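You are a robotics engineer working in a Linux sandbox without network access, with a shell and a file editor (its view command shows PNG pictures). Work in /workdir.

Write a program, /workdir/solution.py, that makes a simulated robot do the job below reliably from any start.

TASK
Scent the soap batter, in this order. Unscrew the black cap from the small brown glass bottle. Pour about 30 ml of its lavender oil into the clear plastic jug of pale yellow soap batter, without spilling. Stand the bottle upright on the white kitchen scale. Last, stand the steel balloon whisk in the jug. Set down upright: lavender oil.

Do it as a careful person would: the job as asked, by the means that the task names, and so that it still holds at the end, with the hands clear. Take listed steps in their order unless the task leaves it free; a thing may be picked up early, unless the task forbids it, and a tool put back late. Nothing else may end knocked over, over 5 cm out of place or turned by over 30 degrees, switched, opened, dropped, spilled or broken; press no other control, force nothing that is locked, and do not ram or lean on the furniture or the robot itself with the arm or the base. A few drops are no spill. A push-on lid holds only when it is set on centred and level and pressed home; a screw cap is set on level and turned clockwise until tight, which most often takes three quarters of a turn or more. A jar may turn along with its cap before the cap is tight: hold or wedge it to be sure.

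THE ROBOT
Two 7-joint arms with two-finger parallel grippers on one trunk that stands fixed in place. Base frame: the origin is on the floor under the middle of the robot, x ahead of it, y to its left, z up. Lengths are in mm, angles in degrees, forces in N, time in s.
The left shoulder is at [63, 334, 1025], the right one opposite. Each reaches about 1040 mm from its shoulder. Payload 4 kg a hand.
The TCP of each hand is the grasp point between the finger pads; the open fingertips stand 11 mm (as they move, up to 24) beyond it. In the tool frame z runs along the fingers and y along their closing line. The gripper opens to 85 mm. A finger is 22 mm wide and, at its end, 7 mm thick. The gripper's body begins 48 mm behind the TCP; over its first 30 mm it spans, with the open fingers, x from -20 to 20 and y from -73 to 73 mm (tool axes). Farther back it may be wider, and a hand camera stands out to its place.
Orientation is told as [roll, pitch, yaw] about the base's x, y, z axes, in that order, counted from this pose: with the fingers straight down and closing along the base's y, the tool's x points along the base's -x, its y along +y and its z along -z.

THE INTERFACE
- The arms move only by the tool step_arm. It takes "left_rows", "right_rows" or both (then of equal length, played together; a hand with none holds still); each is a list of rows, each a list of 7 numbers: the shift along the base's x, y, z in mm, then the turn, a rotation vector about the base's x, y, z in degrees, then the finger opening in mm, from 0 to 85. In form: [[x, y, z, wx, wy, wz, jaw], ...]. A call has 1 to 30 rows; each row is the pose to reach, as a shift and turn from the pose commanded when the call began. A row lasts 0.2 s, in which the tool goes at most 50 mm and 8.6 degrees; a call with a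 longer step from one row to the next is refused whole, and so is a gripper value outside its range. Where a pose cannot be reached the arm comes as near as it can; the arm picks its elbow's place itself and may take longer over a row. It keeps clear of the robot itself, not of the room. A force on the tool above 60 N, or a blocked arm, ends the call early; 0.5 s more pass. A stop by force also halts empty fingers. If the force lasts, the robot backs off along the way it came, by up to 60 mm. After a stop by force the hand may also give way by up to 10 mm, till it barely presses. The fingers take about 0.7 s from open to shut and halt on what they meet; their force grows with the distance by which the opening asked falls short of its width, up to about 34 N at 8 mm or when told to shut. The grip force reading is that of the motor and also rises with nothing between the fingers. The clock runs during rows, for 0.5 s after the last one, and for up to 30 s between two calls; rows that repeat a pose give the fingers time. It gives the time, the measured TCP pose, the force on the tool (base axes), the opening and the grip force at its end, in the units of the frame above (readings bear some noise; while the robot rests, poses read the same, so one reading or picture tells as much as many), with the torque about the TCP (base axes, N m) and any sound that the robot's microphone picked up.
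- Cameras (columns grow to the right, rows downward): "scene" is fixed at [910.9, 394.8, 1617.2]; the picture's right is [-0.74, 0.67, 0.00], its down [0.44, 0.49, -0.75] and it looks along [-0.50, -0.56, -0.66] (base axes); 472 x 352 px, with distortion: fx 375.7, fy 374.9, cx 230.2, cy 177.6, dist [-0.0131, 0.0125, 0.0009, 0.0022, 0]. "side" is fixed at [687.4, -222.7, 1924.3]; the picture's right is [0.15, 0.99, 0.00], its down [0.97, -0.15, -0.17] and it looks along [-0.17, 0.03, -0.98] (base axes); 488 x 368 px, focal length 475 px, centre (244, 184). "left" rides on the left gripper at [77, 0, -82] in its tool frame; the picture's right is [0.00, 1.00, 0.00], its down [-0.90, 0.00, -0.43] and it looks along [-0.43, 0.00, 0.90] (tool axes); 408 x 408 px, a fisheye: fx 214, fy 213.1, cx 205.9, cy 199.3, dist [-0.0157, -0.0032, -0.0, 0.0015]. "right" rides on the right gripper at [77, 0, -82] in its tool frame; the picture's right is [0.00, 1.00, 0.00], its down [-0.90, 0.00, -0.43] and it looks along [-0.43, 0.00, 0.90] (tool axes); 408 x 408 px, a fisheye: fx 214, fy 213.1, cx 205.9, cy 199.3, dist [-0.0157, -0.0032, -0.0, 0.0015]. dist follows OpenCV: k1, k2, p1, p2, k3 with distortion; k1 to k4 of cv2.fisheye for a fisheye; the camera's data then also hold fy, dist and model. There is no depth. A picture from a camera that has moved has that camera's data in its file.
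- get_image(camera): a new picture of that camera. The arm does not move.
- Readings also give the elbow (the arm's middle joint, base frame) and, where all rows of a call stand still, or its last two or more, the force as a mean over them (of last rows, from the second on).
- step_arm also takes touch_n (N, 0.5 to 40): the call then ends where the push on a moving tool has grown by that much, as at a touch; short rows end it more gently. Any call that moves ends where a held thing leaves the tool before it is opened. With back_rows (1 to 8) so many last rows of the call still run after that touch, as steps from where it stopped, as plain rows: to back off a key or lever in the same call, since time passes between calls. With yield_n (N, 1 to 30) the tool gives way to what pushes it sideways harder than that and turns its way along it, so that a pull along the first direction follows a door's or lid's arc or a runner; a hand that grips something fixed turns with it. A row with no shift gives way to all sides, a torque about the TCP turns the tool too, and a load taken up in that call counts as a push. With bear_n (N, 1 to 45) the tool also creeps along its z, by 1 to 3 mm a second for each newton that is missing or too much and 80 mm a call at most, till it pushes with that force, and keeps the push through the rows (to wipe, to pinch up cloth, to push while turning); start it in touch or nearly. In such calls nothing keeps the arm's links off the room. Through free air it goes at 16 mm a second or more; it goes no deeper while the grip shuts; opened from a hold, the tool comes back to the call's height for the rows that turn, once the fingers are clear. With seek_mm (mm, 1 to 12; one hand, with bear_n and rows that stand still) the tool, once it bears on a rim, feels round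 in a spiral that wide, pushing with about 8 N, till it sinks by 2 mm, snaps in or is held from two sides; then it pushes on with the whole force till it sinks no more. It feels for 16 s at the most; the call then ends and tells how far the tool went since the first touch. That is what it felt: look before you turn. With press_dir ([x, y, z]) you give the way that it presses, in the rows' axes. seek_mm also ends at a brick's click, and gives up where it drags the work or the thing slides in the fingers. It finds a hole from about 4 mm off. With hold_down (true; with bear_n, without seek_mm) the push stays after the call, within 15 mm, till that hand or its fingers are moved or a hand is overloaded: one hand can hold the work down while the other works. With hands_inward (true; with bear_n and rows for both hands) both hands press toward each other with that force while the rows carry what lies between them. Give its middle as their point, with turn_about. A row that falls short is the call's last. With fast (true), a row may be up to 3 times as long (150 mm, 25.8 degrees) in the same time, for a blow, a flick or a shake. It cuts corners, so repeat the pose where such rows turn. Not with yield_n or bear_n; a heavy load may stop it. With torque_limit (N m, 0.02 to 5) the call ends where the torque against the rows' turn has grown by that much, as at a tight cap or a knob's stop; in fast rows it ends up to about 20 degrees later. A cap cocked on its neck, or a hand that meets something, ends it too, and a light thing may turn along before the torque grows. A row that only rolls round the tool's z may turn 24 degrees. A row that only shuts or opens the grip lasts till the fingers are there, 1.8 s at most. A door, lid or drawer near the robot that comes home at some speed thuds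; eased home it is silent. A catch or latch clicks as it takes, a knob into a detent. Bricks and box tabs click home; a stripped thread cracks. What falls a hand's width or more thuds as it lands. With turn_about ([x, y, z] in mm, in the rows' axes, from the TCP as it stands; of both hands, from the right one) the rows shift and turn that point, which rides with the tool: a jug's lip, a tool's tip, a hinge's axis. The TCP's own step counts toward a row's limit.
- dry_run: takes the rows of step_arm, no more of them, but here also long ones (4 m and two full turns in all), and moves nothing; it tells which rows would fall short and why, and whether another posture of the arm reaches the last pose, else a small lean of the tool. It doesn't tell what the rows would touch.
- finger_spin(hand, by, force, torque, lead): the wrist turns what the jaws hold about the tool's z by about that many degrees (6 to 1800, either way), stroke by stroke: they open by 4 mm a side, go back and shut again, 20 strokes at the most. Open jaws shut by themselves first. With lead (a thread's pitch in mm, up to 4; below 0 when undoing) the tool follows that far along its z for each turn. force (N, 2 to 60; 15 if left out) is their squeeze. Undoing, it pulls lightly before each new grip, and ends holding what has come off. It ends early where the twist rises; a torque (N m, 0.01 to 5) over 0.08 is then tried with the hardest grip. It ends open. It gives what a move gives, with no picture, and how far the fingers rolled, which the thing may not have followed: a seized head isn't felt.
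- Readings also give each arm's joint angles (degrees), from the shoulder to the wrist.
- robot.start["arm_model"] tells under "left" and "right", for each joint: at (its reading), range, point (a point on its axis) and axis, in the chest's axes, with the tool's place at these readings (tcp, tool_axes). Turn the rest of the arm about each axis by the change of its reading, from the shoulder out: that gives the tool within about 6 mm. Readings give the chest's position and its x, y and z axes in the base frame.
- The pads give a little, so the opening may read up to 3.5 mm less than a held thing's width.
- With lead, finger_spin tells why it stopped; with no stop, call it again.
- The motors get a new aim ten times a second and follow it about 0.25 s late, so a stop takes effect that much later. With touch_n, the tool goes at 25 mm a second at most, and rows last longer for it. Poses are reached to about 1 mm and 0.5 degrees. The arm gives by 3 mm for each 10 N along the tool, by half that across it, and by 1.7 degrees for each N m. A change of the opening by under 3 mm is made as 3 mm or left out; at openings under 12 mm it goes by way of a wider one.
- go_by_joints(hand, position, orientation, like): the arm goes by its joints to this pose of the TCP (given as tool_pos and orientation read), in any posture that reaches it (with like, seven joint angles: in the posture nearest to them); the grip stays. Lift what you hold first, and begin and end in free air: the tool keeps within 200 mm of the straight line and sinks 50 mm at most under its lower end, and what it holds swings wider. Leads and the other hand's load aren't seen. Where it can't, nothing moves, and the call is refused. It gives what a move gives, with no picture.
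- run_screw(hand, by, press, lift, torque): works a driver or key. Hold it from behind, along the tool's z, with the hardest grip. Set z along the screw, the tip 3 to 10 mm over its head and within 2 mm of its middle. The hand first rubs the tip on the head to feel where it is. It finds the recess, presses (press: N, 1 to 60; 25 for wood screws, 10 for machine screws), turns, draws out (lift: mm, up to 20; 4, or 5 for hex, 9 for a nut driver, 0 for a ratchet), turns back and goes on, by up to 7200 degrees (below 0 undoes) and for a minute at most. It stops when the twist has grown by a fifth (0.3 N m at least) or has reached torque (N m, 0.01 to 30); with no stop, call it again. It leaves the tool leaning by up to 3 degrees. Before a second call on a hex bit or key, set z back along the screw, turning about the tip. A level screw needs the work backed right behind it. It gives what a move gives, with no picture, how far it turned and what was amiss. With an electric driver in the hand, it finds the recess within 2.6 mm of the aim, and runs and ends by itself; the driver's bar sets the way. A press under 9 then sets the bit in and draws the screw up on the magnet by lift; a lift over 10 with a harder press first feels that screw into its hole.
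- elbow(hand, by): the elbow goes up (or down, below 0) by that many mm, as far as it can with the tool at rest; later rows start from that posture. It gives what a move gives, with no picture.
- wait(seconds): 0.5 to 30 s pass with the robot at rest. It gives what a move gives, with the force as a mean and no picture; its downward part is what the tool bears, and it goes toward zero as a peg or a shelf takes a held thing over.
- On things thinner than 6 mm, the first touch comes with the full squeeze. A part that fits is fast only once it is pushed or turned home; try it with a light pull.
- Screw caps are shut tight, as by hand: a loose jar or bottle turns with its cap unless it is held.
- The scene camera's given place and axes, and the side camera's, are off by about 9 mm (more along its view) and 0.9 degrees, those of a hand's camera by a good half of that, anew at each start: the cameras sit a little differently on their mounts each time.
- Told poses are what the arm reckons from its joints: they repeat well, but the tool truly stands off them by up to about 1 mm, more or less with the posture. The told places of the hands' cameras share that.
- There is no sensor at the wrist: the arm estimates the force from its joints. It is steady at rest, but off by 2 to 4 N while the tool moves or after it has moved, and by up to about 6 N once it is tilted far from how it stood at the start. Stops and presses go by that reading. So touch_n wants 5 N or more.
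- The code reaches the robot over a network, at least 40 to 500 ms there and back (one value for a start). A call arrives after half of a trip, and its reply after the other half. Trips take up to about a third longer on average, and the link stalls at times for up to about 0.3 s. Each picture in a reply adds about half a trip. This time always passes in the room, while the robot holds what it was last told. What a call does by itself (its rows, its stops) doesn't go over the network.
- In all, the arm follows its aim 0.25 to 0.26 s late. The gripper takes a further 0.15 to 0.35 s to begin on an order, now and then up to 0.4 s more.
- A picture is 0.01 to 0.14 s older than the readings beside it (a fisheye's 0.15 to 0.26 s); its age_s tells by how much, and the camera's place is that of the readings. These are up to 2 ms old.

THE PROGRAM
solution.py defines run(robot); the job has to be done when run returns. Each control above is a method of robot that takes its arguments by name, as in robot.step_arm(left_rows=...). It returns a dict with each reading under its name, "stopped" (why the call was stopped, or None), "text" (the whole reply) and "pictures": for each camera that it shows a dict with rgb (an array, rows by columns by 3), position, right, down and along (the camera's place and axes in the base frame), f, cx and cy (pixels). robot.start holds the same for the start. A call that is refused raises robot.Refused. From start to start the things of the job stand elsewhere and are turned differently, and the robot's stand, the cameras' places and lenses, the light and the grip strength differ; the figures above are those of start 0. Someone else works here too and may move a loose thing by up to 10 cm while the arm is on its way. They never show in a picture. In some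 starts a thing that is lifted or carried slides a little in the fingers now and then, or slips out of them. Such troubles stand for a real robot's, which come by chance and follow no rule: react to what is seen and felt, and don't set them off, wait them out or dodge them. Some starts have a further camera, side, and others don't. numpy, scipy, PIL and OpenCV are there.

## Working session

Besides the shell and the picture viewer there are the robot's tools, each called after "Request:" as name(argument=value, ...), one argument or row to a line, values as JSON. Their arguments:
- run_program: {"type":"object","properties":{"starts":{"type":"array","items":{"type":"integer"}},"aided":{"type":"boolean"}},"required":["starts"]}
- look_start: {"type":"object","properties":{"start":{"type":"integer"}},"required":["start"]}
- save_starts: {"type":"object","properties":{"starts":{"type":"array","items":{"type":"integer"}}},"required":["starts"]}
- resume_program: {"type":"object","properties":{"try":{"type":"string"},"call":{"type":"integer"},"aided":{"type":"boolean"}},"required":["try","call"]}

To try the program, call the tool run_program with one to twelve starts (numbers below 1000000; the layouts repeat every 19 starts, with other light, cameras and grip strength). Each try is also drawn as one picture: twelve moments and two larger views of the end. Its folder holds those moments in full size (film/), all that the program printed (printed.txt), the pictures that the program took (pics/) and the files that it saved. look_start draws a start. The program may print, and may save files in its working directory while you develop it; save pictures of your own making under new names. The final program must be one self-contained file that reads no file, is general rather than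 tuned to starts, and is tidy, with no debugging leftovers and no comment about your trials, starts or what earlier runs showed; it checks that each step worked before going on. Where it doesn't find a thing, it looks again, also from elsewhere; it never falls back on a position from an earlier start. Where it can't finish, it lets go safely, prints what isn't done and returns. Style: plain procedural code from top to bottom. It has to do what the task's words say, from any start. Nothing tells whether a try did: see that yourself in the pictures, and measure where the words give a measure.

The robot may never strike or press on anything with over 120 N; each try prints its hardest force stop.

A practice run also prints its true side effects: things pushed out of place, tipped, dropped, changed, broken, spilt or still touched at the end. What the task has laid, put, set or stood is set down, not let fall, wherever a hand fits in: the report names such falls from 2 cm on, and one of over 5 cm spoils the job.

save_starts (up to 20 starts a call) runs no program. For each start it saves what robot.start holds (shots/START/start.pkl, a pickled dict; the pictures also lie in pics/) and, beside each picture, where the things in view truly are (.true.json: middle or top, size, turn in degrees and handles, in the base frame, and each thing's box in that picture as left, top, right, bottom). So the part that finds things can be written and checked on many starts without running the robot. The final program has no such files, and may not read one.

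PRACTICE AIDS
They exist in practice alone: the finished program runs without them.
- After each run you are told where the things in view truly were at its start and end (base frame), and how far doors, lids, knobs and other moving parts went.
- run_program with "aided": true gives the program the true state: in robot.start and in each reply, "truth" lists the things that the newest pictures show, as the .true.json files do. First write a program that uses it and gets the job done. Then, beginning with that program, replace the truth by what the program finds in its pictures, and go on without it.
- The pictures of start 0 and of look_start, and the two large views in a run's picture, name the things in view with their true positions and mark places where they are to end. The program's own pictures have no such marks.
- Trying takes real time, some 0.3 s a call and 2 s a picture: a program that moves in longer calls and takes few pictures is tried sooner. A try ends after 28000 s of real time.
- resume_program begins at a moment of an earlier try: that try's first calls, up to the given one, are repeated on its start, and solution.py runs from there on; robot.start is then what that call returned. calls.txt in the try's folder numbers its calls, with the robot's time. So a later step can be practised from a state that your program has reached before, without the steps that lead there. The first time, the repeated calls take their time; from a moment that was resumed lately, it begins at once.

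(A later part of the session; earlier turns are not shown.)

```bash
cd /workdir && head -c 29000 dev/p3_job.py
```

```text
# ---------------------------------------------------------------- the bottle

GRIP_DIP, GRIP_HEIGHT = 25.0, 40.0
# The held bottle in the left tool's frame.
BOTTLE_AXIS = facing(0.0, GRIP_DIP).T @ UP
BOTTLE_FOOT = np.array([0.0, 0.0, 6.0]) - GRIP_HEIGHT * BOTTLE_AXIS
BOTTLE_MOUTH = BOTTLE_FOOT + BOTTLE_HEIGHT * BOTTLE_AXIS
LEFT_AZIMUTHS = np.arange(-150.0, 41.0, 10.0)
LEFT_COSTS = 0.15 * angle_apart(LEFT_AZIMUTHS, -70.0)


def bottle_pose(foot, azimuth):
    """The left tool's pose when it holds the bottle upright with its foot at this place."""
    return pose_at(foot, facing(azimuth, GRIP_DIP), BOTTLE_FOOT)


def lifted(pose):
    """The left tool's pose with the upright bottle raised over the jug's rim."""
    return shifted(pose, (TABLE + JUG_HEIGHT + 28.0 - placed(pose, BOTTLE_FOOT)[2]) * UP)


def approach(grip):
    """Poses over, before and at a grip from the side."""
    before = shifted(grip, -65.0 * grip[:3, 2])
    return [shifted(before, 120.0 * UP), before, shifted(grip, -30.0 * grip[:3, 2]), grip]


def check_bottle_held(st):
    if not holds(st, "left", 2 * BOTTLE_RADIUS):
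        raise RuntimeError("the bottle is not firmly in the hand")


def grip_bottle(st):
    """Take the bottle round its body with the left hand, looking again at each stage of the way."""
    if holds(st, "left", 2 * BOTTLE_RADIUS):
        return
    find(st, "left", "bottle")
    paths = [approach(bottle_pose(st["things"]["bottle"]["place"], azimuth)) for azimuth in LEFT_AZIMUTHS]
    choices, pours = [], pour_paths(st)
    for cost, number, posture in plan(st, "left", paths, LEFT_COSTS, 70.0, seeds=24, ignore=("bottle",)):
        ranked = rank_carries(st, paths[number][-1], posture, pours, np.zeros(len(pours)), 40.0)
        if ranked:
            choices.append((cost + ranked[0][0], number, posture))
    if not choices:
        raise RuntimeError("the bottle cannot be gripped so that it can be poured from")
    _, number, posture = min(choices)
    set_jaw(st, "left", 70.0)
    travel(st, "left", paths[number][0], posture)
    for stage, leeway in ((1, 20.0), (3, 12.0), (3, 8.0)):
        st["things"]["bottle"] = see_again(st, "left", "bottle", leeway)
        move(st, "left", [approach(bottle_pose(st["things"]["bottle"]["place"], LEFT_AZIMUTHS[number]))[stage]], mm=18.0)
    set_jaw(st, "left", 46.0)
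    set_jaw(st, "left", 0.0)
    check_bottle_held(st)


def rank_carries(st, start, posture, paths, costs, jaw):
    routes = [[blend(lifted(start), path[0], share) for share in (0.0, 0.25, 0.5, 0.75)] + path for path in paths]
    return plan(st, "left", routes, costs, jaw, posture, ignore=("bottle",))


def carry_bottle(st, paths, costs, jaw):
    """Lift the bottle and carry it upright to the head of the handiest path. Returns that path's number."""
    high = lifted(st["aim"]["left"])
    ranked = rank_carries(st, high, joints(st, "left"), paths, costs, jaw)
    if not ranked:
        raise RuntimeError("the bottle cannot be carried to where it has to go")
    number = ranked[0][1]
    move(st, "left", [high], mm=15.0, ease=True)
    check_bottle_held(st)
    st["trail"]["left"] += [high, paths[number][0]]
    move(st, "left", [paths[number][0]], degrees=4.0, ease=True)
    check_bottle_held(st)
    return number


def bring_bottle_over(st, spots, costs):
    """Carry the bottle to high over the handiest of these spots. Returns the pose that stands it there."""
    downs = [bottle_pose(spot, azimuth) for spot in spots for azimuth in LEFT_AZIMUTHS]
    paths = [[lifted(down)] + approach(down)[::-1] for down in downs]
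    return downs[carry_bottle(st, paths, np.add.outer(costs, LEFT_COSTS).ravel(), 70.0)]


def set_bottle_down(st, down):
    move(st, "left", [shifted(down, 25.0 * UP)], ease=True)
    if not lower_until_touch(st, "left", 36.0):
        raise RuntimeError("the bottle met nothing to stand on")
    check_bottle_held(st)
    st["things"]["bottle"] = {"place": placed(down, BOTTLE_FOOT), "azimuth": 0.0}
    st["trail"]["left"] = []


# ---------------------------------------------------------------- the cap

CAP_POINT = np.array([0.0, 0.0, 8.0])
CAP_STROKE, CAP_LEAD = 60.0, 3.5


def cap_pose(st, twist, rise):
    """The right tool's pose on the cap of the held bottle, with its camera away from the left hand."""
    left = tool(st, "left")
    top = placed(np.linalg.inv(left), st["things"]["bottle"]["place"] + (CAP_TOP + rise) * UP)
    midway = placed(left, top * [1.0, 0.0, 1.0])  # the fingers have centred the bottle between them
    return pose_at(midway, facing(azimuth_of(left[:3, 2]) + twist, 90.0), CAP_POINT)


def way_to_cap(st):
    over = cap_pose(st, 0.0, 35.0)
    aside = 30.0 * heading(azimuth_of(st["shoulders"]["right"] - over[:3, 3])) + 30.0 * over[:3, 0]
    return [shifted(over, 75.0 * UP + aside), over, cap_pose(st, -CAP_STROKE / 2, 0.0), cap_pose(st, CAP_STROKE / 2, 0.0)]


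def move_bottle_to_free_spot(st):
    """Stand the bottle, still held, where both hands have room."""
    go_to_one_of(st, "right", [pose_at([400.0, y, TABLE + 350.0], facing(0.0, 62.0)) for y in (-250.0, -400.0)])
    view = look(st, "right")
    park(st, "right")
    spots = grid([480.0, -120.0, TABLE], [100.0, 150.0, 0.0], [50.0, 50.0, 1.0])
    spots = spots[gap_to_things(st, spots) > 70.0]
    costs = [60.0 * unevenness(view, grid(spot, [30.0, 30.0, 0.0], [5.0, 5.0, 1.0])) for spot in spots]
    set_bottle_down(st, bring_bottle_over(st, spots, costs))


def reach_cap(st):
    for _ in range(3):
        st["things"]["bottle"] = see_again(st, "left", "bottle", 10.0)
        path = way_to_cap(st)
        ranked = plan(st, "right", [path], [0.0], 30.0, seeds=60, ignore=("bottle",), hands_meet=True)
        if ranked:
            set_jaw(st, "right", 46.0)
            travel(st, "right", path[0], ranked[0][2])
            return move(st, "right", [path[1]], mm=20.0)
        move_bottle_to_free_spot(st)
    raise RuntimeError("the cap cannot be reached")


def turn_cap_off(st):
    """Turn the cap in short strokes, which keep the hands apart, until a light pull lifts it."""
    for stroke in range(18):
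        rise = min(stroke * CAP_STROKE / 360.0, 1.0) * CAP_LEAD
        move(st, "right", [cap_pose(st, -CAP_STROKE / 2, rise)], mm=10.0, degrees=8.0)
        set_jaw(st, "right", 0.0)
        if holds(st, "right", 2 * NECK_RADIUS):  # the bare neck: the cap is off already
            return set_jaw(st, "right", 40.0)
        if not holds(st, "right", 2 * CAP_RADIUS):
            raise RuntimeError("the fingers did not close on the cap")
        turned = cap_pose(st, CAP_STROKE / 2, rise + CAP_STROKE / 360.0 * CAP_LEAD)
        move(st, "right", [turned], degrees=8.0)
        if (stroke + 1) * CAP_STROKE >= 360.0:
            if not step(st, "right", [shifted(turned, 9.0 * UP)], mm=2.0, touch_n=8) and holds(st, "right", 2 * CAP_RADIUS):
                move(st, "right", [shifted(turned, 22.0 * UP)], mm=8.0)
                if holds(st, "right", 2 * CAP_RADIUS):
                    return check_bottle_held(st)
                raise RuntimeError("the fingers slid off the cap")
            move(st, "right", [turned], mm=3.0)
        set_jaw(st, "right", 40.0)
    raise RuntimeError("the cap did not come off")


def put_cap_down(st):
    """Set the cap on a bare spot of the table near the bottle."""
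    view, start, bottle = look(st, "right"), st["aim"]["right"], st["things"]["bottle"]["place"]
    ahead = azimuth_of(start[:3, 0])
    spots, paths, costs = [], [], []
    for swerve, distance, twist in itertools.product(range(-105, 106, 15), (90.0, 120.0, 160.0, 210.0), (-45.0, 0.0, 45.0)):
        spot = bottle + distance * heading(ahead + swerve)
        down = pose_at(spot + CAP_HEIGHT * UP, facing(ahead + twist, 90.0), CAP_POINT)
        if spot[0] > 320.0:
            spots.append(spot)
            paths.append([shifted(down, share * (start[2, 3] - down[2, 3]) * UP) for share in (1.0, 0.5, 0.0)])
            costs.append(0.05 * distance + 0.05 * abs(twist) + 0.4 * max(80.0 - gap_to_things(st, spot), 0.0)
                         + 100.0 * unevenness(view, grid(spot, [30.0, 30.0, 0.0], [5.0, 5.0, 1.0])))
    ranked = plan(st, "right", paths, costs, 45.0, joints(st, "right"))
    if not ranked:
        raise RuntimeError("there is no free spot for the cap")
    over, _, down = paths[ranked[0][1]]
    move(st, "right", [over, shifted(down, 16.0 * UP)], mm=20.0)
    lower_until_touch(st, "right", 22.0)
    set_jaw(st, "right", 45.0)
    st["things"]["cap"] = {"place": spots[ranked[0][1]], "azimuth": 0.0}
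    rise_clear(st, "right")


def unscrew_cap(st):
    grip_bottle(st)
    reach_cap(st)
    turn_cap_off(st)
    move(st, "right", way_to_cap(st)[1::-1], mm=15.0)
    if st["jaw"]["right"] == 0:
        put_cap_down(st)


# ---------------------------------------------------------------- pouring

POUR_ML = 30.0
ML_PER_DEGREE = 1.57  # what a bottle of this size gives for each further degree once the oil runs
FIRST_TILT, LAST_TILT, TILT_STEP = 48.0, 104.0, 1.75
LIP_HEIGHT = JUG_HEIGHT + 66.0
POUR_WAYS = list(itertools.product(LEFT_AZIMUTHS, (1.0, -1.0)))


def pour_pose(jug, azimuth, side, tilt):
    """The left tool's pose with the bottle tilted toward one finger and its lip over the batter.

    Tilted that way, the bottle keeps its slope even if it pivots between the pads.
    """
    way = heading(azimuth + side * 84.0)
    upright = facing(azimuth, GRIP_DIP)
    lip = BOTTLE_MOUTH + NECK_RADIUS * upright.T @ way
    height = LIP_HEIGHT + 47.0 * max(1.0 - (tilt / 64.0) ** 2, 0.0)
    return pose_at(jug - 8.0 * way - 6.0 * heading(azimuth) + height * UP, turn(tilt * np.cross(UP, way)) @ upright, lip)


def tilting(jug, way, begin, end):
    return [pour_pose(jug, *way, tilt) for tilt in np.linspace(begin, end, 7)]


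def pour_paths(st):
    return [tilting(st["things"]["jug"]["place"], way, 0.0, LAST_TILT) for way in POUR_WAYS]


def oil_falls(st):
    """From -1 for no to 1 for yes: whether something flickers under the bottle's mouth between two pictures."""
    views = [look(st, "left"), look(st, "left")]
    first, second = (cv2.GaussianBlur(view["rgb"] + 10.0, (0, 0), 1.0) for view in views)
    change = np.abs(first - second * cv2.GaussianBlur(first, (0, 0), 6.0) / cv2.GaussianBlur(second, (0, 0), 6.0))
    edges = np.minimum(*[cv2.morphologyEx(rgb, cv2.MORPH_GRADIENT, np.ones((3, 3))) for rgb in (first, second)])
    flicker = ndimage.rank_filter((change - 0.6 * edges).max(2), -8, size=7)  # a lone glint does not count
    view = dict(views[0], grain=change.mean(2) + 0.2, flicker=flicker)
    eye = view["pose"][:3, 3]
    fall = grid(placed(tool(st, "left"), BOTTLE_MOUTH) - 55.0 * UP, [15.0, 15.0, 32.0], [1.5, 1.5, 1.0])
    behind = eye + (fall - eye) * (TABLE + BATTER_HEIGHT - eye[2]) / np.minimum(fall[:, 2:] - eye[2], -1.0)
    off_centre = np.linalg.norm((behind - st["things"]["jug"]["place"])[:, :2], axis=1)
    fall = fall[off_centre > BATTER_RADIUS + 11.0]  # the batter glitters by itself
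    strength = np.nanmax(sample(view, "flicker", fall)) / np.nanmedian(sample(view, "grain", fall))
    return float(np.log2(np.clip(strength / 9.5, 0.5, 2.0)))


def case_for_flow(st):
    """How much the pictures speak for the oil having run during the last 0, 1, 2 ... steps of the tilt."""
    return np.cumsum([0.0] + st["flow"][::-1])


def poured_ml(st):
    return case_for_flow(st).argmax() * TILT_STEP * ML_PER_DEGREE


def tilt_until_poured(st, jug, way):
    """Tilt the bottle on step by step, measure the oil by the tilt added since it began to run, and tilt back."""
    tilt = FIRST_TILT
    try:
        while poured_ml(st) < POUR_ML:
            tilt += TILT_STEP
            if tilt > LAST_TILT:
                raise RuntimeError("too little oil was seen to run")
            move(st, "left", [pour_pose(jug, *way, tilt)], degrees=1.0)
            check_bottle_held(st)
            if tilt > FIRST_TILT + TILT_STEP * len(st["flow"]):
                st["flow"].append(1.0 if case_for_flow(st).max() > 2.5 else oil_falls(st))
        rest(st, 6.0)
    finally:
        step(st, "left", tilting(jug, way, tilt, FIRST_TILT), degrees=4.0)


def pour_oil(st):
    grip_bottle(st)
    find(st, "right", "jug")
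    for _ in range(3):
        park(st, "right")
        way = POUR_WAYS[carry_bottle(st, pour_paths(st), np.zeros(len(POUR_WAYS)), 40.0)]
        jug = st["things"]["jug"]["place"]
        move(st, "left", tilting(jug, way, 0.0, FIRST_TILT), degrees=4.0)
        try:
            if is_in_place(st, "right", "jug"):
                return tilt_until_poured(st, jug, way)
        finally:
            step(st, "left", tilting(jug, way, FIRST_TILT, 0.0), degrees=4.0)
    raise RuntimeError("the jug does not stay in its place")


def stand_bottle_on_scale(st):
    if not holds(st, "left", 2 * BOTTLE_RADIUS):
        find(st, "left", "scale")
        grip_bottle(st)
    for _ in range(3):
        park(st, "right")
        scale = st["things"]["scale"]
        pan = scale["place"] + PAN_OFFSET * heading(scale["azimuth"]) + SCALE_HEIGHT * UP
        down = bring_bottle_over(st, [pan], [0.0])
        if is_in_place(st, "right", "scale"):
            break
    else:
        raise RuntimeError("the scale does not stay in its place")
    set_bottle_down(st, down)
    set_jaw(st, "left", 44.0)
    set_jaw(st, "left", 70.0)
    move(st, "left", approach(st["aim"]["left"])[1::-1], mm=15.0)
    find(st, "left", "bottle")
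    if np.linalg.norm(st["things"]["bottle"]["place"] - pan) > 50.0:
        raise RuntimeError("the bottle does not stand on the scale")


# ---------------------------------------------------------------- the whisk

WHISK_JAW, WHISK_LEAN = 34.0, 25.0


def whisk_frame(whisk):
    """Pose of the lying whisk: the origin in the middle of its balloon, x toward the handle, z down."""
    axes = facing(whisk["azimuth"] + 180.0, 90.0 + WHISK_SLOPE)
    return pose_at(whisk["place"] + (WHISK_LENGTH / 2 - BALLOON_RADIUS) * heading(whisk["azimuth"]) + BALLOON_RADIUS * UP, axes)


def whisk_grip(whisk, along, pitch, roll):
    """A grip on the handle with the fingertips just over the table, and its bite: how far they pass the axis."""
    frame = whisk_frame(whisk)
    axes = frame[:3, :3] @ turn([roll, 0.0, 0.0]) @ turn([0.0, -pitch, 0.0])
    point = placed(frame, [along, 0.0, 0.0])
    corners = np.array([[x, y, 0.0] for x in (-11.0, 11.0) for y in (-WHISK_JAW / 2 - 7.0, WHISK_JAW / 2 + 7.0)])
    bite = (point[2] + (corners @ axes[2]).min() - TABLE - 1.5) / -axes[2, 2] + 1.0
    return pose_at(point, axes, [0.0, 0.0, 23.5 - bite]), bite


def descent(st, grip):
    """Poses over, before and at a grip from above."""
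    before = shifted(grip, -45.0 * grip[:3, 2])
    inward = heading(azimuth_of(st["shoulders"]["right"] - grip[:3, 3]))
    return [shifted(before, (TABLE + 200.0 - before[2, 3]) * UP + 30.0 * inward), before, grip]


def rank_whisk_grips(st, alongs, pitches, least_bite):
    """(cost, style, posture) of each grip of these styles that the right arm can make, best first."""
    whisk = st["things"]["whisk"]
    styles = itertools.product(alongs, pitches, (-27.0, -20.0, -12.0, -6.0, 0.0, 6.0, 12.0, 20.0, 27.0))
    styles = [style for style in styles if whisk_grip(whisk, *style)[1] > least_bite]
    grips = [whisk_grip(whisk, *style) for style in styles]
    ranked = plan(st, "right", [descent(st, grip) for grip, _ in grips], [-6.0 * bite for _, bite in grips],
                  WHISK_JAW, ignore=("whisk",))
    return [(cost, styles[number], posture) for cost, number, posture in ranked]


def check_whisk_held(st):
    if not holds(st, "right", 2 * HANDLE_RADIUS):
        raise RuntimeError("the whisk is not firmly in the hand")


def grip_whisk(st, style, posture):
    """Take the whisk by its handle with the right hand, looking again at each stage of the way."""
    travel(st, "right", descent(st, whisk_grip(st["things"]["whisk"], *style)[0])[0], posture)
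    st["things"]["whisk"] = see_again(st, "right", "whisk", 20.0)
    move(st, "right", [descent(st, whisk_grip(st["things"]["whisk"], *style)[0])[1]])
    st["things"]["whisk"] = see_again(st, "right", "whisk", 12.0)
    set_jaw(st, "right", WHISK_JAW)
    move(st, "right", descent(st, whisk_grip(st["things"]["whisk"], *style)[0])[1:], mm=10.0)
    set_jaw(st, "right", 0.0)
    check_whisk_held(st)


def nearer_lies(st, view):
    """Free places and azimuths to which the whisk can be drawn over the table, and their costs."""
    whisk, shoulder = st["things"]["whisk"], st["shoulders"]["right"]
    frame, spine = whisk_frame(whisk), np.arange(-20.0, 181.0, 10.0)[:, None] * heading(0.0)
    lies, costs = [], []
    for swerve, distance, twist in itertools.product(range(-90, 91, 30), (10.0, 50.0, 100.0, 150.0, 200.0), range(-90, 91, 30)):
        balloon = frame[:3, 3] - BALLOON_RADIUS * UP + distance * heading(azimuth_of(shoulder - whisk["place"]) + swerve)
        azimuth = whisk["azimuth"] + twist
        lie = {"place": balloon - (WHISK_LENGTH / 2 - BALLOON_RADIUS) * heading(azimuth), "azimuth": azimuth}
        swept = np.array([placed(blend(frame, whisk_frame(lie), share), spine) for share in (0.3, 0.65, 1.0)])
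        gap = gap_to_things(st, swept, ignore=("whisk",)).min()
        uncovered = swept[gap_to_things(st, swept) > 15.0]
        if gap > 35.0 and len(uncovered):
            lies.append(lie)
            costs.append(0.4 * max(np.hypot(*(swept[-1, -5] - shoulder)[:2]) - 660.0, 0.0) + 0.03 * (distance + abs(twist))
                         + 0.5 * max(80.0 - gap, 0.0) + 20.0 * unevenness(view, uncovered))
    return lies, costs


def lay_whisk_nearer(st):
    """Take a whisk that lies too far off for a firm grip by the fingertips, and lay it down nearer."""
    lies, costs = nearer_lies(st, look(st, "right"))
    for _, style, posture in rank_whisk_grips(st, (112.0,), range(-35, 46, 10), 2.0):
        grip = whisk_grip(st["things"]["whisk"], *style)[0]
        paths = [[blend(grip, whisk_grip(lie, *style)[0], share) for share in (0.0, 0.35, 0.7, 1.0)] for lie in lies]
        ranked = plan(st, "right", paths, costs, WHISK_JAW, posture, ignore=("whisk",))
        if ranked:
            break
    else:
        raise RuntimeError("the whisk cannot be reached")
    grip_whisk(st, style, posture)
    down = shifted(paths[ranked[0][1]][-1], UP)
    move(st, "right", [shifted(st["aim"]["right"], 10.0 * UP), shifted(down, 10.0 * UP), down], mm=12.0, degrees=4.0, ease=True)
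    st["things"]["whisk"] = lies[ranked[0][1]]
    set_jaw(st, "right", WHISK_JAW)
    move(st, "right", descent(st, down)[1:2], mm=15.0)
    rise_clear(st, "right")


def ways_into_jug(st, grip, start):
    """Paths that carry the whisk so gripped to the jug and stand it on the rim away from the spout; and their costs.

    Each ends with the poses over the jug, in it, and drawn back.
    """
    jug = st["things"]["jug"]
    on_whisk = np.linalg.inv(whisk_frame(st["things"]["whisk"])) @ grip
    begin = start @ np.linalg.inv(on_whisk)
    unroll = np.degrees(np.arctan2(on_whisk[1, 2], on_whisk[2, 2]))
    paths, costs = [], []
    for off_handle, spin in itertools.product(range(-100, 101, 25), range(-90, 91, 30)):
        lean = jug["azimuth"] + off_handle
        axes = facing(lean, WHISK_LEAN) @ turn([spin + unroll, 0.0, 0.0])
        stands = pose_at(jug["place"] - 10.0 * heading(lean) + (BALLOON_RADIUS + 1.0) * UP, axes)
        down = stands @ on_whisk
        short = (azimuth_of(axes[:, 1]) - azimuth_of(begin[:3, 1]) + 180.0) % 360.0 - 180.0
        for yaw in (short, short - np.copysign(360.0, short)):
            unturned = pose_at(stands[:3, 3] + (JUG_HEIGHT + 30.0) * UP, turn(-yaw * UP) @ axes)
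            frames = [(blend(begin, unturned, share), turn(share * yaw * UP)) for share in np.linspace(0.0, 1.0, 11)]
            carry = [pose_at(frame[:3, 3], swing @ frame[:3, :3]) @ on_whisk for frame, swing in frames]
            paths.append(carry + [down, shifted(down, 25.0 * UP - 70.0 * down[:3, 2])])
            costs.append(0.08 * abs(off_handle) + 0.1 * abs(spin))
    return paths, costs


def choose_whisk_grip(st):
    """The style and posture of the best firm grip from which the whisk can be stood in the jug, or None."""
    choices = []
    for cost, style, posture in rank_whisk_grips(st, (138.0, 150.0), range(-10, 31, 10), 6.5)[:8]:
        grip = whisk_grip(st["things"]["whisk"], *style)[0]
        ranked = plan(st, "right", *ways_into_jug(st, grip, descent(st, grip)[0]), WHISK_JAW, posture, ignore=("whisk",))
        if ranked:
            choices.append((cost + ranked[0][0], style, posture))
    return min(choices, key=lambda choice: choice[0])[1:] if choices else None


def carry_whisk(st):
    """Lift the whisk and bring it over the jug, balloon down. Returns the poses in the jug and drawn back from it."""
    grip = st["aim"]["right"]
    move(st, "right", descent(st, grip)[1::-1], mm=15.0)
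    for _ in range(3):
        check_whisk_held(st)
        paths, costs = ways_into_jug(st, grip, st["aim"]["right"])
        ranked = plan(st, "right", paths, costs, WHISK_JAW, joints(st, "right"), ignore=("whisk",))
        if not ranked:
            break
        *carry, down, away = paths[ranked[0][1]]
        st["trail"]["right"] += carry
        if not step(st, "right", carry) and is_in_place(st, "left", "jug"):
            return down, away
        park(st, "left")
    raise RuntimeError("the whisk could not be brought over the jug")


def lower_whisk(st, down):
    """Lower the whisk to the jug's floor; while its handle lands on the rim first, ease it toward the middle."""
    inward = heading(azimuth_of(st["things"]["jug"]["place"] - down[:3, 3]))
    heights = [40.0]
    move(st, "right", [shifted(down, heights[0] * UP)], mm=15.0)
    for _ in range(5):
        check_whisk_held(st)
        lower_until_touch(st, "right", heights[-1] + 14.0)
        heights.append(st["aim"]["right"][2, 3] - down[2, 3])
        if heights[-1] < 4.5 or heights[-2] - 2.0 < heights[-1] < 25.0:
            return
        move(st, "right", [shifted(st["aim"]["right"], 6.0 * inward + 3.0 * UP)], mm=3.0)
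    raise RuntimeError("the whisk does not reach the jug's floor")


def stand_whisk_in_jug(st):
    find(st, "right", "jug")
    for _ in range(3):
        find(st, "right", "whisk")
        choice = choose_whisk_grip(st)
        if choice:
            break
        lay_whisk_nearer(st)
    else:
        raise RuntimeError("the whisk cannot be gripped firmly")
    grip_whisk(st, *choice)
    down, away = carry_whisk(st)
    lower_whisk(st, down)
    st["trail"]["right"] = []
    set_jaw(st, "right", 26.0)
    set_jaw(st, "right", 60.0)
    st["tallest"] = WHISK_LENGTH
    move(st, "right", [away], mm=12.0)
    stands = any(standing_whisk_score(look(st, hand), st["things"]["jug"]) > 0.4 for hand in ("right", "left"))
    rise_clear(st, "right")
    if not stands:
        raise RuntimeError("the whisk is not seen standing in the jug")


# ---------------------------------------------------------------- the job

def let_go(st, hand):
    """Take what the hand holds back along its trail, set it down, and draw the open hand clear."""
    st["aim"][hand] = tool(st, hand)
    trail = st["trail"][hand]
    if st["jaw"][hand] == 0 and opening(st, hand) > 5.0:
        if trail:
            with contextlib.suppress(RuntimeError):
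                park(st, OTHER[hand])
            here = np.argmin([np.linalg.norm(pose[:3, 3] - st["aim"][hand][:3, 3]) for pose in trail])
            step(st, hand, trail[here::-1], degrees=4.0)
        lower_until_touch(st, hand, st["aim"][hand][2, 3] - TABLE)
    st["trail"][hand] = []
    set_jaw(st, hand, max(st["jaw"][hand], {"left": 70.0, "right": 46.0}[hand]))
    if st["aim"][hand][2, 3] < TABLE + st["tallest"] + 50.0:
        step(st, hand, [shifted(st["aim"][hand], -65.0 * st["aim"][hand][:3, 2])], mm=12.0)
        rise_clear(st, hand)


def new_state(robot):
    start = robot.start
    st = {"robot": robot, "now": dict(start), "arms": start["arm_model"], "random": np.random.default_rng(0),
          "chest": pose_at(start["chest position"], np.transpose(start["chest axes"])),
          "things": {}, "tallest": JUG_HEIGHT, "mounts": {}, "white": {}, "flow": []}
    st["aim"] = {hand: tool(st, hand) for hand in OTHER}
    st["jaw"] = {hand: 85.0 for hand in OTHER}
    st["trail"] = {hand: [] for hand in OTHER}
    st["shoulders"] = {hand: placed(st["chest"], st["arms"][hand]["point"][1]) for hand in OTHER}
    return st


def run(robot):
    st = new_state(robot)
    steps = [("find the things", survey), ("unscrew the cap", unscrew_cap), ("pour the oil", pour_oil),
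             ("stand the bottle on the scale", stand_bottle_on_scale), ("stand the whisk in the jug", stand_whisk_in_jug)]
    for number, (name, action) in enumerate(steps):
        for _ in range(8):
            try:
                action(st)
                break
            except (RuntimeError, robot.Refused) as trouble:
                print("Trouble in '%s': %s" % (name, trouble))
                let_go(st, "right")
                let_go(st, "left")
        else:
            print("Not done:", "; ".join(name for name, _ in steps[number:]))
            return
    print("Done, with about %.0f ml of oil poured." % poured_ml(st))
```

```bash
cd /workdir/dev && cat v10.py && cat wt.py && cat p8_weigh.py && cat p9_log.py && cat p7_level.py && ls ../runs/016_start58 && cat ../runs/016_start58/printed.txt
```

```text
from ev import *
import warnings; warnings.simplefilter('ignore')
def level(st,p,pl,az):
    v=viewof(st,p); th,m=best_match(st,v,'jug',pl,30.)
    rgb=cv2.GaussianBlur(p['rgb'].astype(float),(0,0),.7)+1; v['y']=(rgb[...,1]-rgb[...,2])/rgb[...,1]
    v['y'][~np.isfinite(v['yellow'])]=np.nan
    eye=v['pose'][:3,3]; rs=np.arange(40,59,.2); E=[]
    for a in np.arange(-125,126,5.)+az:
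        y=sample(v,'y',th['place']+rs[:,None]*heading(a)+88*UP)
        if not np.isfinite(y).all(): continue
        g=-np.gradient(ndimage.gaussian_filter1d(y,4)); E.append(rs[g.argmax()]*heading(a)[:2])
    E=np.array(E)
    f=optimize.least_squares(lambda c:np.linalg.norm(E-c[:2],axis=1)-c[2],[0,0,49],loss='soft_l1',f_scale=.2)
    return f.x[2]
for r in runs(*sys.argv[1:]):
    P=pics(r); st=state(r,P); pl,az=true_thing(tr({'truth':startof(r)['truth']}),'jug'); o=[]
    L=open(r+'/log.txt').read()
    for m in re.finditer(r"pic (\d+) right (\w+)/\S*look_closely/look\n(?:.*truth.*\n)*\s+= best_match \('jug'",L):
        o.append(f'{m[2][:2]}{level(st,P[int(m[1])],pl,az):.2f}')
    print(r[-11:],*o,'slip' if re.search('left hand.: the held',L) else '')
from ev import *
ims=[]
for r in runs(*sys.argv[1:]):
    P=pics(r); st=state(r,P); T=tr(P[0]); T={**tr({'truth':startof(r)['truth']}),**T}
    pl,az=true_thing(T,'scale')
    sel=[p for p in P if re.search('stand_bottle_on_scale/find/look_closely',p['tag']) and 'bottle' in tr(p) and tr(p)['bottle']['centre'][2]>850]
    for p in sel:
        v=viewof(st,p); v['g']=v['rgb'].mean(2)
        a,b=np.meshgrid(np.arange(-62,-106,-.5),np.arange(36,-36,-.5),indexing='ij')
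        pts=pl+a[...,None]*heading(az)+b[...,None]*heading(az+90)+18*UP
        px=pixels_of(v,placed(np.linalg.inv(v['pose']),pts))
        im=ndimage.map_coordinates(v['g'],px,order=3); im=np.clip((im-im.min())/(np.ptp(im)+1)*255,0,255).astype(np.uint8)
        ims.append(cv2.putText(np.repeat(im[...,None],3,2),r.split('start')[-1]+(' pre' if 'pour' in p['tag'] else ' post'),(2,14),0,.5,(255,0,0),1))
mont(ims,'b.png',6,1)
_pour = pour_oil
def pour_oil(st):
    if not st.get("weighed"):
        stand_bottle_on_scale(st); st["weighed"] = True
    _pour(st)




import pickle, sys, time, traceback
_run = run
class _Spy:
    def __init__(s, robot):
        s.r, s.start, s.Refused, s.pics, s.now, s.last, s.log = robot, robot.start, robot.Refused, [], dict(robot.start), {}, open('log.txt', 'w')
    def __getattr__(s, name):
        def call(**kw):
            tag = '/'.join(f.name for f in traceback.extract_stack()[:-1] if f.filename.endswith('solution.py') and f.name not in ('run', '<listcomp>', 'g', '<genexpr>'))
            try: r = getattr(s.r, name)(**kw)
            except s.Refused as e:
                print('REFUSED', tag, e); print('REFUSED', tag, e, kw, file=s.log); raise
            if name == 'get_image':
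                state = {k: v for k, v in s.now.items() if k not in ('pictures', 'text', 'truth', 'arm_model')}
                s.pics.append(dict(r['pictures'][kw['camera']], cam=kw['camera'], tag=tag, truth=r.get('truth'), state=state))
                print('  pic', len(s.pics) - 1, kw['camera'], tag, file=s.log)
                for t in r.get('truth') or []:
                    if any(k in t['name'] for k in ('lavender', 'jug', 'whisk', 'pan')):
                        v = (t.get('centre', t.get('top')), t['yaw'], t.get('tilt'))
                        if s.last.get(t['name']) != v: print('      truth', t['name'], v, file=s.log)
                        s.last[t['name']] = v
            else:
                s.now.update(r); h = kw.get('hand', 'right' if 'right_rows' in kw else 'left')
                extra = [l for l in r['text'].split('\n') if not l.startswith(('left', 'right', 'chest', 'time'))]
                if h + '_tool_pos' in r: print(r.get('time'), tag, h, r[h + '_tool_pos'], r[h + '_orientation'], 'F', r[h + '_force'], 'w', r[h + '_gripper_width'], 'q', [round(a) for a in r[h + '_joint angles']], extra or '', file=s.log)
                if extra and 'as much as was asked' not in extra[0]: print('NOTE', r.get('time'), tag, extra)
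            s.log.flush()
            return r
        return call
_ST = []
def _wrap(name, show):
    f = globals()[name]
    def g(*a, **k):
        r = f(*a, **k)
        if name == 'new_state': _ST.append(r)
        else: print('    =', name, show(r, *a), file=_ST[0]['robot'].log)
        return r
    globals()[name] = g
_wrap('new_state', None)
_wrap('best_match', lambda r, st, v, n, near, reach, *a: (n, reach, r[0] and (r[0]['place'].round(1).tolist(), round(float(r[0]['azimuth']))), round(float(r[1]), 2)))
_wrap('oil_falls', lambda r, st: (round(r, 2), round(float(np.degrees(np.arccos((tool(st, 'left')[:3, :3] @ BOTTLE_AXIS)[2]))), 1)))
_wrap('standing_whisk_score', lambda r, *a: round(float(r), 2))
_wrap('calibrate', lambda r, *a: r)
_wrap('grip_whisk', lambda r, st, style, q: style)
def run(robot):
    spy = _Spy(robot)
    try: _run(spy)
    finally:
        pickle.dump(spy.pics, open('pics.pkl', 'wb')); pickle.dump(robot.start, open('start.pkl', 'wb'))
        st = _ST[0]; pickle.dump((st['mounts'], st['white']), open('cal.pkl', 'wb')); pickle.dump(st['things'], open('things.pkl', 'wb'))
        print('flow', ' '.join('%.0f' % (9 * x) for x in st['flow']), 'to', FIRST_TILT + TILT_STEP * len(st['flow']))

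_held, _rest, _inplace = check_bottle_held, rest, is_in_place
def level_pic(st): look(st, "right")
def check_bottle_held(st):
    _held(st)
    if (tool(st, "left")[:3, :3] @ BOTTLE_AXIS)[2] < 0.5: level_pic(st)
def rest(st, s):
    for _ in range(3): _rest(st, 1.5); level_pic(st)
cal.pkl
calls.txt
film
film.png
log.txt
pics
pics.pkl
printed.txt
solution.py
start.pkl
things.pkl
NOTE 274.7 pour_oil/pour_oil/carry_bottle/move/step ['stopped in row 7 (left hand): the held thing left the tool; the commanded pose is now the measured one']
Trouble in 'pour the oil': stopped in row 7 (left hand): the held thing left the tool; the commanded pose is now the measured one
Done, with about 30 ml of oil poured.
flow -9 -9 -9 -9 -9 -9 -9 -9 -9 -9 -9 -9 -9 -9 9 9 7 9 9 9 9 9 9 9 9 to 91.75
```

```bash
cd /workdir/dev && python v10.py '014_*' '015_*' '016_*' 2>&1 | tail -30; python wt.py '015_*' '016_*'
```

```text
014_start33 su48.21 po47.00 st49.47 
014_start35 su48.49 po48.72 st48.33 
014_start36 su48.54 
014_start37 su48.75 po47.90 po48.11 st49.61 slip
014_start38 su48.39 po48.90 st45.08 st49.50 
014_start39 su48.14 po48.08 st47.78 
014_start40 su49.01 po49.26 st50.24 
014_start41 su48.92 po48.79 st49.81 
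014_start42 su48.32 po48.43 st49.54 
014_start43 su48.85 po48.36 st49.53 
014_start44 su48.19 po48.46 po50.28 po50.42 po50.38 po50.33 
014_start45 su48.54 po48.49 st45.36 st49.67 st45.55 st45.83 st49.80 
015_start36 su48.54 po48.71 st48.59 
015_start44 su48.28 po48.49 st48.57 
015_start45 su48.46 po48.86 st48.71 
015_start46 su48.48 po48.73 st48.51 
015_start47 su48.45 po48.99 st49.69 
015_start48 su48.00 slip
015_start49 su47.62 po47.65 po47.51 st47.71 slip
015_start50 su48.85 po48.74 st49.81 
015_start53 su47.25 po47.59 st50.27 
015_start57 su48.44 po48.67 st48.67 
016_start48 su48.19 po48.06 st50.15 
016_start53 su47.17 po48.82 st50.24 
016_start58 su47.83 po47.75 po47.53 st46.50 slip
016_start59 su48.93 po48.78 st44.94 
```

View /workdir/dev/b.png

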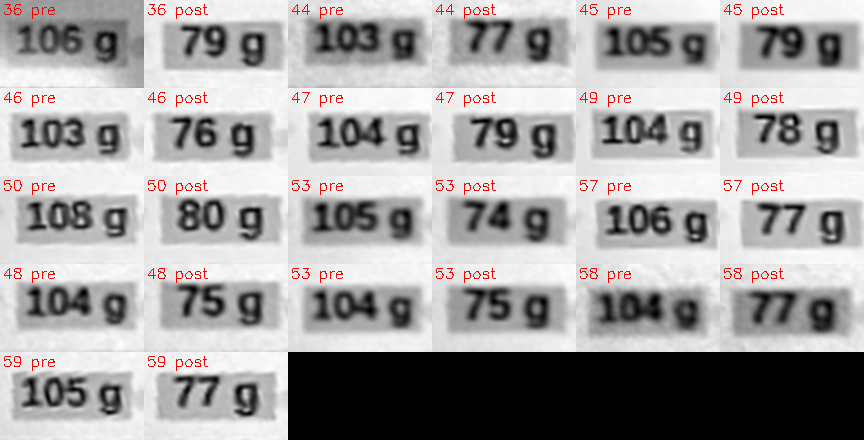

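```bash
cd /workdir && cat > dev/build.sh <<'EOF'
#!/bin/sh
cd /workdir
python - <<'E'
parts=[open('dev/%s.py'%n).read().strip('\n') for n in ('p1_base','p2_see','p3_job')]
open('solution.py','w').write('\n\n\n'.join(parts)+'\n')
E
python -m py_compile solution.py && wc -l solution.py
EOF
sh dev/build.sh; rm -rf __pycache__; grep -n -i -E "truth|pickle|open\(|debug|trial|earlier" solution.py; python -m pyflakes solution.py 2>&1 | head; awk 'length>130' solution.py | wc -l
```

```text
1260 solution.py
336:    """Swing the arm to the handiest of these poses; the earlier ones are preferred."""
python3.13: No module named pyflakes
6
```

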